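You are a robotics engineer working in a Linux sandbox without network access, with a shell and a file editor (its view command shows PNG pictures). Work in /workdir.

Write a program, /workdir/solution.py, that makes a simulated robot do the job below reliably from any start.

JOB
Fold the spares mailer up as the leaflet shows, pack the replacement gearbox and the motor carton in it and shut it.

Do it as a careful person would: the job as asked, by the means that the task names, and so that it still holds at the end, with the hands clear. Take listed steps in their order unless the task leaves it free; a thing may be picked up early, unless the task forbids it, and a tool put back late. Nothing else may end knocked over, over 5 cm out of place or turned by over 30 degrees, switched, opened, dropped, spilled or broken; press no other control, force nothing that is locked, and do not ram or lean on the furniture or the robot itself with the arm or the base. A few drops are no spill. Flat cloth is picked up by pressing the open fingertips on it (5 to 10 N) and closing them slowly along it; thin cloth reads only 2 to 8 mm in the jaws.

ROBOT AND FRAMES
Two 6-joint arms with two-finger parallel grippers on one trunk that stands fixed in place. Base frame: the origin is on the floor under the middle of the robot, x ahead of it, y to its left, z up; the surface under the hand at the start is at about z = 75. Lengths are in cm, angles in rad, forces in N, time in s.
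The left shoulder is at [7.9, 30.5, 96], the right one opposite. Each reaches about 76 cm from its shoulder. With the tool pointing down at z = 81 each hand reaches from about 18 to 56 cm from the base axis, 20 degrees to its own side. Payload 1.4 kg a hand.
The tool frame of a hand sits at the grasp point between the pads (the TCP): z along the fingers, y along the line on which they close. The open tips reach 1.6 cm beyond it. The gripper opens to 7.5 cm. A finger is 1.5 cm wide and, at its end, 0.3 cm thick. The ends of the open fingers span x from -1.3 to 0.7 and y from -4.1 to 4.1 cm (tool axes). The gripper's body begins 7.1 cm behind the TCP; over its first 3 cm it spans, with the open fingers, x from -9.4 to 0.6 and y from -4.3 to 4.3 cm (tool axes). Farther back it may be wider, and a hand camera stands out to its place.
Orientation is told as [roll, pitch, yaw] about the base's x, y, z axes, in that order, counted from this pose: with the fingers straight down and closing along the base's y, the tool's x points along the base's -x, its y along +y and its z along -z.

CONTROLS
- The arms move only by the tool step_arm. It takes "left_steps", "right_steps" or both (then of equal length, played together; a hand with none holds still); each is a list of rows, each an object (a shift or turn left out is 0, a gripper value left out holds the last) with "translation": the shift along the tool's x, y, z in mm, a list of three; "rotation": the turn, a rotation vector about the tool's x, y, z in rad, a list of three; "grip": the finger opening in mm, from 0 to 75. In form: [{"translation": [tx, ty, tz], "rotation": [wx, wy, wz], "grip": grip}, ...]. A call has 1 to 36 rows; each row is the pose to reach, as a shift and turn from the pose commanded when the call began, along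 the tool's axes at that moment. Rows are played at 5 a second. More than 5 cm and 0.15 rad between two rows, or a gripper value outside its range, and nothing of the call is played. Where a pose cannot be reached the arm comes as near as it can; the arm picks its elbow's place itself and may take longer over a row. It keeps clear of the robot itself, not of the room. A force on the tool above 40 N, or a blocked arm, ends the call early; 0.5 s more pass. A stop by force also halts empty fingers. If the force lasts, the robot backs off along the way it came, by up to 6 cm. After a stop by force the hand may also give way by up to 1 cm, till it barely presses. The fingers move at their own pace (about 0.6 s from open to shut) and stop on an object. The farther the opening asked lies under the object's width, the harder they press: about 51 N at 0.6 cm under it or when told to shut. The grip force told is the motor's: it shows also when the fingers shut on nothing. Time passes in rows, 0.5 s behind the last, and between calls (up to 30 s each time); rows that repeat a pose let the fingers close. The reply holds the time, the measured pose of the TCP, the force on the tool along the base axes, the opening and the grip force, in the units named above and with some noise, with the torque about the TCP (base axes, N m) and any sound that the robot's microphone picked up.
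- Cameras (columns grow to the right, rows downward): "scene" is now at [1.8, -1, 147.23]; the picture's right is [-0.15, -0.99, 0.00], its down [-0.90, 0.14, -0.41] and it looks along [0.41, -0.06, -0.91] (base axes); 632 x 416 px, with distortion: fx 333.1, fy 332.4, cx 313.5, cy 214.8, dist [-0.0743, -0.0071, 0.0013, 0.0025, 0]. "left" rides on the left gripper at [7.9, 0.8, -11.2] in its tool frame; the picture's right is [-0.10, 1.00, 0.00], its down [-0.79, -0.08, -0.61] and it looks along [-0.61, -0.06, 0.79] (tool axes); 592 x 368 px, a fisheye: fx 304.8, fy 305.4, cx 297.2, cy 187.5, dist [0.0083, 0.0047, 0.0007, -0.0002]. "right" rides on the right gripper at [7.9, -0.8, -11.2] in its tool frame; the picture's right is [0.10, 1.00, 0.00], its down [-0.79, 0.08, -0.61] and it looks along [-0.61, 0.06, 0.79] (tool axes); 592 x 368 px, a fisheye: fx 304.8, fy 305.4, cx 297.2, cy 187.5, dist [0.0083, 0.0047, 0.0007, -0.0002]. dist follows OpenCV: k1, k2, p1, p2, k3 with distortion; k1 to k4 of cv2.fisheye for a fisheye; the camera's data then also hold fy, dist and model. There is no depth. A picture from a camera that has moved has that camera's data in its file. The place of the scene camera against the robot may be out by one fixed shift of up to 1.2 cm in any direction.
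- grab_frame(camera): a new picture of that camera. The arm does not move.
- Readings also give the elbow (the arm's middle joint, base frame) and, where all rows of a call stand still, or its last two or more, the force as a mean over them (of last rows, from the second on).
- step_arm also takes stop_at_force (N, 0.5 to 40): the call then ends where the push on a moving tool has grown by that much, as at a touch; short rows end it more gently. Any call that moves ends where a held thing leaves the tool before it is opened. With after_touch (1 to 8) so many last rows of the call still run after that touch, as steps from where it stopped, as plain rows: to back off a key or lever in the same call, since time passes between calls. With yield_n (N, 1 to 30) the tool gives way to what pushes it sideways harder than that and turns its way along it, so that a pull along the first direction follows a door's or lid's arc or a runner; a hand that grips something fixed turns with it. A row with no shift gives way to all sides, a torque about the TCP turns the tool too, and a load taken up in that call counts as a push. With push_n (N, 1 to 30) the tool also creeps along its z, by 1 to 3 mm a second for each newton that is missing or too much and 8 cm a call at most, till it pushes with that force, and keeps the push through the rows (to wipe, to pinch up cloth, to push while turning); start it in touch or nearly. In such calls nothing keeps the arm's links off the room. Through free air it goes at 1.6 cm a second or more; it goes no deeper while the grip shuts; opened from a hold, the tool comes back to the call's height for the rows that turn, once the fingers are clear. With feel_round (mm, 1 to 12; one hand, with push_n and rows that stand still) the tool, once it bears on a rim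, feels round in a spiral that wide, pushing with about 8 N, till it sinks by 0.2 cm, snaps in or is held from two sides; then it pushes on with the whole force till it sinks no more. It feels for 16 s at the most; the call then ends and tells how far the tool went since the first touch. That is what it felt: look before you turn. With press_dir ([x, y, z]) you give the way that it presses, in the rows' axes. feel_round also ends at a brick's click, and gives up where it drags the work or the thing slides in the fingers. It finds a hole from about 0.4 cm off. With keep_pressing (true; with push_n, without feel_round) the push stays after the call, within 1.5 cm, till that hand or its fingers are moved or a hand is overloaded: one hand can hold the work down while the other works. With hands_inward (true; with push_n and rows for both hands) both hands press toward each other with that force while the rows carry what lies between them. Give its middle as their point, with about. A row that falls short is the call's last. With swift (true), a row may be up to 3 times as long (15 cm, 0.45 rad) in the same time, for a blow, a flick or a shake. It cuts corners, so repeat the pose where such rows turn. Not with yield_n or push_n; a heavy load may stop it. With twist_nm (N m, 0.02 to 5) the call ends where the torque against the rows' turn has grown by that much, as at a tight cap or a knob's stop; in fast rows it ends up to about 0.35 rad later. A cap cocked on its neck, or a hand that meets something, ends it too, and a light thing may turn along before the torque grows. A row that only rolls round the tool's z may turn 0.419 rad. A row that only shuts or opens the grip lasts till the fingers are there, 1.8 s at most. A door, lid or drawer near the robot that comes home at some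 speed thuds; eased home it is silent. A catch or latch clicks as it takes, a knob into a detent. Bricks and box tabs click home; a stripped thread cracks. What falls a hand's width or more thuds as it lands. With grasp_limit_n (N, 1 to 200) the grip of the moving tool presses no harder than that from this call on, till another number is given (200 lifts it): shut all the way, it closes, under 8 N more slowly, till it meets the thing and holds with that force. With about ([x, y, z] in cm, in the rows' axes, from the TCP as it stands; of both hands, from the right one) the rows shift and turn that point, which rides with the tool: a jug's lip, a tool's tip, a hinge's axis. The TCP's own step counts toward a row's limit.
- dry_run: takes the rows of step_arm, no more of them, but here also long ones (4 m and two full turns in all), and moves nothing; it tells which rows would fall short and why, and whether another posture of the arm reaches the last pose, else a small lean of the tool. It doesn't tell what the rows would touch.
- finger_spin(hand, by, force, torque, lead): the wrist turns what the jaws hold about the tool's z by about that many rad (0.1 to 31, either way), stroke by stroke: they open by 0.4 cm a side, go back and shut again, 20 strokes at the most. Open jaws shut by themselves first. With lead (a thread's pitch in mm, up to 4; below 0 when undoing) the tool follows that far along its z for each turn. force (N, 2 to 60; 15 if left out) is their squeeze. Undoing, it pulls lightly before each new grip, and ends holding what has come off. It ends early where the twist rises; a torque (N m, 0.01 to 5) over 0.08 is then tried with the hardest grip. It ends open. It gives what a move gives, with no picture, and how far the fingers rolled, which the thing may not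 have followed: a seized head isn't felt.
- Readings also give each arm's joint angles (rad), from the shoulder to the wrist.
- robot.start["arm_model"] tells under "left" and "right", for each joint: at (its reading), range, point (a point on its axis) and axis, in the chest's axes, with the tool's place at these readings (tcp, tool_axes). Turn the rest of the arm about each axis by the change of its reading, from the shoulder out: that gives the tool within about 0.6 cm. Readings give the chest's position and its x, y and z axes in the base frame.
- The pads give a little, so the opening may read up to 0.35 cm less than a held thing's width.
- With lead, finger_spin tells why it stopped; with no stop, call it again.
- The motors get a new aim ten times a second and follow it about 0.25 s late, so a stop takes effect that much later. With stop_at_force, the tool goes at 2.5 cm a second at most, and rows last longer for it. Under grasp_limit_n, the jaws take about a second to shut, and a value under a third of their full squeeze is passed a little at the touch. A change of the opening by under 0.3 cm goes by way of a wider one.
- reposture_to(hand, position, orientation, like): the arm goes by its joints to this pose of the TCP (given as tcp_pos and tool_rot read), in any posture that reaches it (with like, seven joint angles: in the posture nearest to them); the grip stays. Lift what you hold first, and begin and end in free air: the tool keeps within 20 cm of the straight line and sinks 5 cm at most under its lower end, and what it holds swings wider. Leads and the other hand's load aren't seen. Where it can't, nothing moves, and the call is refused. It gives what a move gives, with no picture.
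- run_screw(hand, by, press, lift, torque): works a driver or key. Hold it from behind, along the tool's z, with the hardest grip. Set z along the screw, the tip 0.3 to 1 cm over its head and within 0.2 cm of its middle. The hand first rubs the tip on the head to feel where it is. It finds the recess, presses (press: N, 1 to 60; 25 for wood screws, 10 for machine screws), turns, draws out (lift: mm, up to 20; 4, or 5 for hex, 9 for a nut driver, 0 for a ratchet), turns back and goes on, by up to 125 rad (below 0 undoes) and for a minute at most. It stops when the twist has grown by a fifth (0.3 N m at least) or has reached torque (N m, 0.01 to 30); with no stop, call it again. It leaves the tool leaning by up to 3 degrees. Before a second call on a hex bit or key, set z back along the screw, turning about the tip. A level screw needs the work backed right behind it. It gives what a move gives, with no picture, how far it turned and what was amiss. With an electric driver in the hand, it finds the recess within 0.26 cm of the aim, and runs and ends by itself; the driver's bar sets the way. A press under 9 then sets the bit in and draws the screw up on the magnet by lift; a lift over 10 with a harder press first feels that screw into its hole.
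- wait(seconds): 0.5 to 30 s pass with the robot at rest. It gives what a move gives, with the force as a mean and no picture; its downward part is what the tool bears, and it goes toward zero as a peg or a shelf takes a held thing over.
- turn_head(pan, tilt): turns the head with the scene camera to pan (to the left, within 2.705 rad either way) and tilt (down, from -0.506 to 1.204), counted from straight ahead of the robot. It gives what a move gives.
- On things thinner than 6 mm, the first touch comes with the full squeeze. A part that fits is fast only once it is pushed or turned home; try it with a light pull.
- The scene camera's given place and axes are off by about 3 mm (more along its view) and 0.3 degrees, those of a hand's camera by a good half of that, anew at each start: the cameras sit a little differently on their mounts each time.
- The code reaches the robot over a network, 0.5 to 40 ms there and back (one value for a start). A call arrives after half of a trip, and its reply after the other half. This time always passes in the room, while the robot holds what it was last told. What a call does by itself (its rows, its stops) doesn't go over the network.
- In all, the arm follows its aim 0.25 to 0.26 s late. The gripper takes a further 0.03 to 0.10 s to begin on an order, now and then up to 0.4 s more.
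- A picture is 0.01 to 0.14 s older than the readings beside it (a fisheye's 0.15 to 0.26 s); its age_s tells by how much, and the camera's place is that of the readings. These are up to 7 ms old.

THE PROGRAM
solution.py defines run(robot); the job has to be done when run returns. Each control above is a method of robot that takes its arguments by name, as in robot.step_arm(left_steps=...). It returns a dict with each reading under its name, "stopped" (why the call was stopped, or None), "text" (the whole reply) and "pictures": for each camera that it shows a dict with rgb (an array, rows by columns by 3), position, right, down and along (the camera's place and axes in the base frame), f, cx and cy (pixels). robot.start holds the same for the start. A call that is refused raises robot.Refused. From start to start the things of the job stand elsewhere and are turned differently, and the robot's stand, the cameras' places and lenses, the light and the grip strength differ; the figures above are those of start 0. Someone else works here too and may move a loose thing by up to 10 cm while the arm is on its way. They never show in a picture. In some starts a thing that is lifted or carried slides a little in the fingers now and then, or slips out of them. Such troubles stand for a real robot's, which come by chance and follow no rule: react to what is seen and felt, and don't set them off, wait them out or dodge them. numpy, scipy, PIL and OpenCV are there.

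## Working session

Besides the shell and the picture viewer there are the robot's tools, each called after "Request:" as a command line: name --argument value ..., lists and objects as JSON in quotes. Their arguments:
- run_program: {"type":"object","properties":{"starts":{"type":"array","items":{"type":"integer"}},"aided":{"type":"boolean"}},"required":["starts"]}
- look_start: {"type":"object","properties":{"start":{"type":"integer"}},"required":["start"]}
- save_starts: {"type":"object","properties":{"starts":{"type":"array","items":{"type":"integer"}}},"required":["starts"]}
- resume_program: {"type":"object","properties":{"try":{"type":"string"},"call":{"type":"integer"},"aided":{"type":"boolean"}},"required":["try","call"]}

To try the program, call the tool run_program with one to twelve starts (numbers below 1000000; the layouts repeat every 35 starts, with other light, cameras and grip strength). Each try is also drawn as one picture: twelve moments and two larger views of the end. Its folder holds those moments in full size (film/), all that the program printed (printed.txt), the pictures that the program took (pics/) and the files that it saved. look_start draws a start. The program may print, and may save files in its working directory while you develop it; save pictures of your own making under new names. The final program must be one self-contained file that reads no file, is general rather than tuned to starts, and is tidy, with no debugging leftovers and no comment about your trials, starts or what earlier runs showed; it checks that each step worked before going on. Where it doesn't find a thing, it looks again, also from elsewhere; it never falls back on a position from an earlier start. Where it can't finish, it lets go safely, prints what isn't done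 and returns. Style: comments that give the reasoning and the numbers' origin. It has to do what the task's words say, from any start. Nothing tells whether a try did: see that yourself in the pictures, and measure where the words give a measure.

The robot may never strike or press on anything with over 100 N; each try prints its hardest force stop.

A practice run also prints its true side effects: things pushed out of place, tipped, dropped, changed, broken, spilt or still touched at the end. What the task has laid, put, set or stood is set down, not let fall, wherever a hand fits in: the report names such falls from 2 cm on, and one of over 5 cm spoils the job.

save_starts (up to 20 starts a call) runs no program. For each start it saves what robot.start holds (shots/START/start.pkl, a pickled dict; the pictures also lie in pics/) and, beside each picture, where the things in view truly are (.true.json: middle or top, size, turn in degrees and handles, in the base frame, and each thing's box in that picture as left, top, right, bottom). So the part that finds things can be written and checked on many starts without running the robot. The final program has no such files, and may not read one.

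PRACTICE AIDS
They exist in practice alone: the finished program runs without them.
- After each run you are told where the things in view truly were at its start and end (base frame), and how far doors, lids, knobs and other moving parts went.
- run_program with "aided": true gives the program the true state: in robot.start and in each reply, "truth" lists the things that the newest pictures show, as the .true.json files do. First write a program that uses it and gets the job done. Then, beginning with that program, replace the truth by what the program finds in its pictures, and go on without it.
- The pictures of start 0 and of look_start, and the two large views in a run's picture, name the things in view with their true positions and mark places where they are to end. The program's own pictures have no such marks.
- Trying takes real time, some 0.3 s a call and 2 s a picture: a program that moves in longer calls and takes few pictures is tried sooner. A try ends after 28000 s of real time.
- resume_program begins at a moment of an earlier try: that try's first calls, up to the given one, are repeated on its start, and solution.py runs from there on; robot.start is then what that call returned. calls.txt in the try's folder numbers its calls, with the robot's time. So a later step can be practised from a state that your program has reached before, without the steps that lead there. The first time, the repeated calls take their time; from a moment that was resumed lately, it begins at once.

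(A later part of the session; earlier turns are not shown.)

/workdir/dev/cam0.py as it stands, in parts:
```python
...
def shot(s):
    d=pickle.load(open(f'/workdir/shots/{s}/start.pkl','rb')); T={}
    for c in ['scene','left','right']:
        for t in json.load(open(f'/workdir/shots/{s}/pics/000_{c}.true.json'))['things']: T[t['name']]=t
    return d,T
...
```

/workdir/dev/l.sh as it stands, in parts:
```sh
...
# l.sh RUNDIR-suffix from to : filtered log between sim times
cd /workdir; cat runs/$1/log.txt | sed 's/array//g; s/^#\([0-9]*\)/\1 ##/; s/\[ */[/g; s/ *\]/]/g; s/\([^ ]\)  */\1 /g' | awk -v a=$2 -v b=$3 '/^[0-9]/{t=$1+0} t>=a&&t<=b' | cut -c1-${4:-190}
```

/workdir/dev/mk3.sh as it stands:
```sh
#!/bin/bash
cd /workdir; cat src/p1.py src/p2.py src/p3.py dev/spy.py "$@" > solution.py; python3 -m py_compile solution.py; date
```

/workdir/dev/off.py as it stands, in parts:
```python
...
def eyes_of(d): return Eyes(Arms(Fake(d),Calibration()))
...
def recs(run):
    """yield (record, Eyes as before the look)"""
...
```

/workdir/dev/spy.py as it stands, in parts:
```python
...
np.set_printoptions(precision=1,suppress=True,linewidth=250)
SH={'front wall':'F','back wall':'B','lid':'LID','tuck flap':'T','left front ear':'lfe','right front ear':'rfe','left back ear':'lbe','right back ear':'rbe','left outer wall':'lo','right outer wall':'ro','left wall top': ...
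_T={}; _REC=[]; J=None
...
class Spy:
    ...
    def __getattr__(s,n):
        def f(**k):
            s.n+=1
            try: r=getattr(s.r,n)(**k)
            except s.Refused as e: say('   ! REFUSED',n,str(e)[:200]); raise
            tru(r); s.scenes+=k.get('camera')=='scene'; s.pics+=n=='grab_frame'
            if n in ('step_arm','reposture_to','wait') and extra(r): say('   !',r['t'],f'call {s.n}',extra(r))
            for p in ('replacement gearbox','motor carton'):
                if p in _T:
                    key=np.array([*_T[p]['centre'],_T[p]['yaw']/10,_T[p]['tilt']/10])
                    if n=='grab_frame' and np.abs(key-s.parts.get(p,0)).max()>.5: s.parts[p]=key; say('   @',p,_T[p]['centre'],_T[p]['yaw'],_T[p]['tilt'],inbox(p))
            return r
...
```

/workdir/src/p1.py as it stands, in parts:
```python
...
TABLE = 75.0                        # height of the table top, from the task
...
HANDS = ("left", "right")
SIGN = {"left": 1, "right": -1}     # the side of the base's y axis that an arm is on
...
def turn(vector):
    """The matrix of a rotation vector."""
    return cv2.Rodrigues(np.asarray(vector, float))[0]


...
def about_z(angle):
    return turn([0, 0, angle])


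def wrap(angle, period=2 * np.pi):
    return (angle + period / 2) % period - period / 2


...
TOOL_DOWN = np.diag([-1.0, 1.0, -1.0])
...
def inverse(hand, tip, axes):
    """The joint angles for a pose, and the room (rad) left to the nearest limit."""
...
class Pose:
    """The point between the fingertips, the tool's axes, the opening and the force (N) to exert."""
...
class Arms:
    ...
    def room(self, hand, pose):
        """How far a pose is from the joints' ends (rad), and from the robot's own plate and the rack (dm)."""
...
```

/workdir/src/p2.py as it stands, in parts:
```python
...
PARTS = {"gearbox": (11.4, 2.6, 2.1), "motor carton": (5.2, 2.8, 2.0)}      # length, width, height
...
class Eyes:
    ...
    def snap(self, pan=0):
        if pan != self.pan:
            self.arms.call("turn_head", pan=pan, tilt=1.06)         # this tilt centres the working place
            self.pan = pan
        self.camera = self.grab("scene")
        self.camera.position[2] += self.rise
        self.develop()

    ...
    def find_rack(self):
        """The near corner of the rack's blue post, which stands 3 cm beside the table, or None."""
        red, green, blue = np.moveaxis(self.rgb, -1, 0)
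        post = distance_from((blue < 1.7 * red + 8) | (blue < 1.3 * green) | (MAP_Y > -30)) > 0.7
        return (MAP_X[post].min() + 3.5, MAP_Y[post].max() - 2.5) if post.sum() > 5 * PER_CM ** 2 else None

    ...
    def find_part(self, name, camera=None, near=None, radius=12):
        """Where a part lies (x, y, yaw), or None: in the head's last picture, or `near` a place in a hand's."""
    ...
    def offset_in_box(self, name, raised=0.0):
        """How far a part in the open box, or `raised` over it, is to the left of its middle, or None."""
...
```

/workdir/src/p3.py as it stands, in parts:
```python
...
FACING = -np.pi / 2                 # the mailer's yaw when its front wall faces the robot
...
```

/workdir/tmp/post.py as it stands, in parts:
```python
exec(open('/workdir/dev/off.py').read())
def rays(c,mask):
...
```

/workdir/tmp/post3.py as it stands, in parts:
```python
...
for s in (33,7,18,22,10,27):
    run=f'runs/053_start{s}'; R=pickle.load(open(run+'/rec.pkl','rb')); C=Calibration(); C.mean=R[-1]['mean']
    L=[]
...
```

```bash
cd /workdir && cat > tmp/t_off.py <<'E'
exec(open('/workdir/dev/off.py').read())
for s in (0,4,7,10,13,14,22,27,33,23):
    run=f'runs/053_start{s}'; 
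    # truth of parts by time
    T={}; t=0; hist=[]
    for l in open(run+'/log.txt'):
        m=re.match(r'#?([\d.]+) ',l)
        if m: t=float(m[1])
        m=re.match(r'\s+@ (.*?) \[(.*?)\] (\S+) (\S+)',l)
        if m: hist.append((t,m[1].replace('replacement ',''),np.array(eval(m[2])),float(m[3])))
    out=[]
    first=True
    for e,E in recs(run):
        p,an=e['true']; t=e['reply']['t']
        E.place,E.angle=e['place'],e['angle']; E.snap()
        tr={}
        for h in hist:
            if h[0]<=t+.01: tr[h[1]]=h[2:]
        if first: out.append(f'rack {E.find_rack()}'); first=False; off=(E.place-p)[:2]
        if an['left wing']>60 and an['right wing']>60 and abs(wrap(p[2]-FACING))<.4:
            o=f'{t:.0f}:'
            for n in PARTS:
                d=about_z(-p[2])@(tr[n][0]-[*p[:2],TABLE]); inb=np.abs(d[:2]).max()<9
                r=E.offset_in_box(n); o+=f" {n[0]} {r if r is None else round(r,1)}({round(-d[0],1) if inb else None})"
            out.append(o)
        elif max(map(abs,an.values()))<3:
            for n in PARTS:
                r=E.find_part(n); out.append(n[0]+(' None' if r is None else f"{np.round(r[:2]-off-tr[n][0][:2],1)}{np.degrees(wrap(r[2]-np.radians(tr[n][1]),np.pi)):.0f}"))
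    print(s,'; '.join(out))
E
python3 tmp/t_off.py
```

```text
0 rack (np.float64(44.75), np.float64(-55.25)); g[-0.   0.1]0; m[ 0.1 -0.2]6; g[-0.   0.4]0; m[ 0.1 -0.2]6; g[0.2 0.2]0; m[ 0.1 -0.2]6; g[0.2 0.2]0; m[ 0.1 -0.2]3; g[0.2 0.2]0; m[ 0.1 -0.2]6; g[0.2 0.2]0; m[ 0.1 -0.2]6; 404: g -4.4(None) m -1.6(None); 412: g None(None) m None(None); 435: g 0.5(0.4) m None(None); 454: g 0.8(0.7) m -0.2(-0.4); 461: g -4.4(0.7) m 1.5(-0.1); 487: g -4.2(0.7) m 0.7(-0.6)
4 rack (np.float64(56.5), np.float64(-39.0)); g[-0.1  0.1]-4; m[ 0.2 -0.2]0; g[-0.1  0.1]-4; m[ 0.2 -0.2]0; g[-0.1  0.1]-4; m[ 0.2 -0.2]0; g[-0.1  0.1]-4; m[ 0.2 -0.2]0; g[-0.1  0.1]-4; m[ 0.2 -0.2]0; g[-0.1  0.1]-4; m[ 0.2 -0.2]0; g[-0.1  0.1]-4; m[ 0.2 -0.2]0; 427: g -4.7(None) m None(None); 435: g None(None) m None(None); 457: g -0.7(-0.5) m None(None); 477: g -0.5(-0.6) m -0.1(-0.1); 484: g -4.4(-0.5) m 1.9(0.2); 510: g -3.0(-0.5) m 0.5(-0.1)
7 rack (np.float64(44.75), np.float64(-44.25)); g[-0.1  0.8]1; m[-0.4 -0.5]-2; g[-0.1  0.8]1; m[-0.4 -0.5]-2; g[-0.1  0.8]1; m[-0.7 -0.6]2; g[-0.1  0.8]1; m[-0.4 -0.8]-2; g[-0.1  0.8]1; m[-0.4 -0.8]-2; g[-0.1  0.8]1; m[-0.4 -0.8]-2; g[-0.1  0.8]1; m[-0.4 -0.8]-2; 439: g -2.2(None) m None(None); 447: g None(None) m None(None); 468: g 1.5(1.4) m None(None); 488: g 1.5(1.6) m 0.3(0.4); 494: g -4.7(1.7) m 1.4(0.8); 520: g -4.7(1.7) m 0.7(0.5)
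10 rack (np.float64(58.75), np.float64(-45.0)); g[0.9 0.6]1; m[ 0.2 -0.3]-2; g[0.9 0.6]1; m[ 0.2 -0.3]-5; g[0.9 0.6]1; m[-0.  -0.6]-2; g[0.9 0.6]1; m[-0.  -0.6]-2; g[0.9 0.6]1; m[-0.  -0.6]-2; 392: g -4.7(None) m None(None); 400: g None(None) m None(None); 423: g 1.0(1.0) m None(None); 446: g 2.3(1.8) m 0.6(0.4); 452: g -4.4(1.9) m 1.9(0.7); 478: g -4.2(1.9) m 0.8(0.5)
13 rack (np.float64(41.0), np.float64(-53.75)); g[-0.2  0.3]0; m[-0.7  0.3]4; g[-0.2  0.3]0; m[-1.   0.1]13; g[-0.1  0.7]1; m[-0.7  0.3]4; g[-0.1  0.7]1; m[ 0.  -0.3]3; g[-0.1  0.7]1; m[ 0.  -0.3]3; g[-0.1  0.7]1; m[ 0.  -0.3]3; 400: g -4.4(None) m -2.3(None); 407: g None(None) m None(None); 428: g 0.5(0.5) m None(None); 448: g 0.5(0.6) m -0.0(-0.2); 454: g -4.4(0.7) m 0.5(-0.6); 480: g -4.2(0.6) m -0.6(-0.5)
14 rack (np.float64(53.5), np.float64(-48.75)); g[-0.   0.1]0; m[ 0.1 -0. ]2; g[-0.   0.1]0; m[ 0.1 -0. ]2; g[0.2 0. ]5; m[ 0.1 -0. ]2; g[0.2 0. ]5; m[ 0.1 -0.1]-1; g[0.2 0. ]5; m[ 0.1 -0.1]-1; g[0.2 0. ]5; m[ 0.1 -0.1]-1; g[0.2 0. ]5; m[ 0.1 -0.1]-1; 427: g 4.8(None) m None(None); 434: g None(None) m None(None); 456: g 0.0(0.1) m None(None); 477: g 0.3(0.3) m 0.3(0.1); 483: g -4.7(0.3) m 1.4(0.4); 510: g -4.7(0.4) m 0.8(0.1)
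22 rack (np.float64(52.5), np.float64(-40.0)); g[-0.  -0.1]0; m[-0.6  0.7]4; g[-0.  -0.1]0; m[-0.6  0.7]4; g[-0.  -0.1]0; m[-0.1 -0.1]3; g[-0.   0.2]0; m[-0.1 -0.1]3; g[-0.   0.2]0; m[-0.1 -0.1]3; g[-0.   0.2]0; m[-0.1 -0.1]3; 422: g -4.4(None) m None(None); 430: g None(None) m None(None); 456: g 0.8(0.7) m None(None); 477: g 0.8(0.9) m 0.3(0.2); 483: g -4.4(1.0) m 2.0(0.6); 510: g -4.4(1.0) m 1.0(0.2)
27 rack (np.float64(45.0), np.float64(-61.25)); g[-0.1  0.3]0; m[0. 0.]7; g[-0.1  0.3]0; m[0. 0.]7; g[0.3 0.4]1; m[0. 0.]7; g[0.3 0.4]1; m[0. 0.]7; g[0.3 0.4]1; m[0. 0.]7; g[0.3 0.4]1; m[0. 0.]7; g[0.3 0.4]1; m[0. 0.]7; 409: g -4.7(None) m None(None); 417: g None(None) m None(None); 438: g 0.8(0.7) m None(None); 457: g 1.0(1.0) m -0.1(-0.3); 464: g -4.4(1.1) m 0.9(-0.0); 490: g -4.4(0.9) m -0.1(-0.1)
33 rack (np.float64(50.0), np.float64(-44.5)); g[-0.   0.5]0; m[-0.6 -0.1]1; g[-0.   0.5]0; m[-0.4 -0.1]1; g[0.1 0.8]0; m[-0.6 -0.1]1; g[0.1 0.8]0; m[ 0.  -0.8]-3; g[0.1 0.8]0; m[ 0.  -0.8]-3; g[0.1 0.8]0; m[ 0.  -0.8]-3; g[0.1 0.8]0; m[ 0.  -0.8]-3; g[0.1 0.8]0; m[ 0.  -0.8]-3; g[0.1 0.8]0; m[ 0.  -0.8]-3; 456: g None(None) m None(None); 464: g None(None) m None(None); 487: g -0.2(-0.3) m None(None)
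23 rack (np.float64(41.0), np.float64(-54.25)); g[0.2 1.1]1; m[-0.1 -0. ]0; g[0.2 1.1]1; m[-0.1 -0. ]0; g[0.2 1.1]1; m[-0.1 -0. ]0; g[0.2 1.1]1; m[-0.1 -0. ]0; g[0.2 1.1]1; m[-0.1 -0. ]0; g[0.2 1.1]1; m[-0.1 -0. ]0; g[0.2 1.1]1; m[-0.1 -0. ]0; g[0.2 1.1]1; m[-0.1 -0. ]0
```

```bash
cd /workdir && cat > tmp/t_park.py <<'E'
exec(open('/workdir/dev/off.py').read())
d,T=shot(0); E=eyes_of(d); A=E.arms
axes = turn([0, -np.radians(30), 0]) @ TOOL_DOWN
for h in HANDS:
    p=Pose([29,36*SIGN[h],TABLE+27],axes); print(inverse(h,p.tip,p.axes), A.room(h,p))
E
python3 tmp/t_park.py; dev/mk3.sh
```

```text
(array([-0.32, -0.44,  2.  ,  1.08,  1.41, -0.28]), np.float64(0.4540522723303695)) 0.4540522723303695
(array([-0.32, -0.44,  2.  ,  1.08,  1.41, -0.28]), np.float64(0.4540522723303695)) 0.4540522723303695
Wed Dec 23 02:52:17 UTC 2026
```

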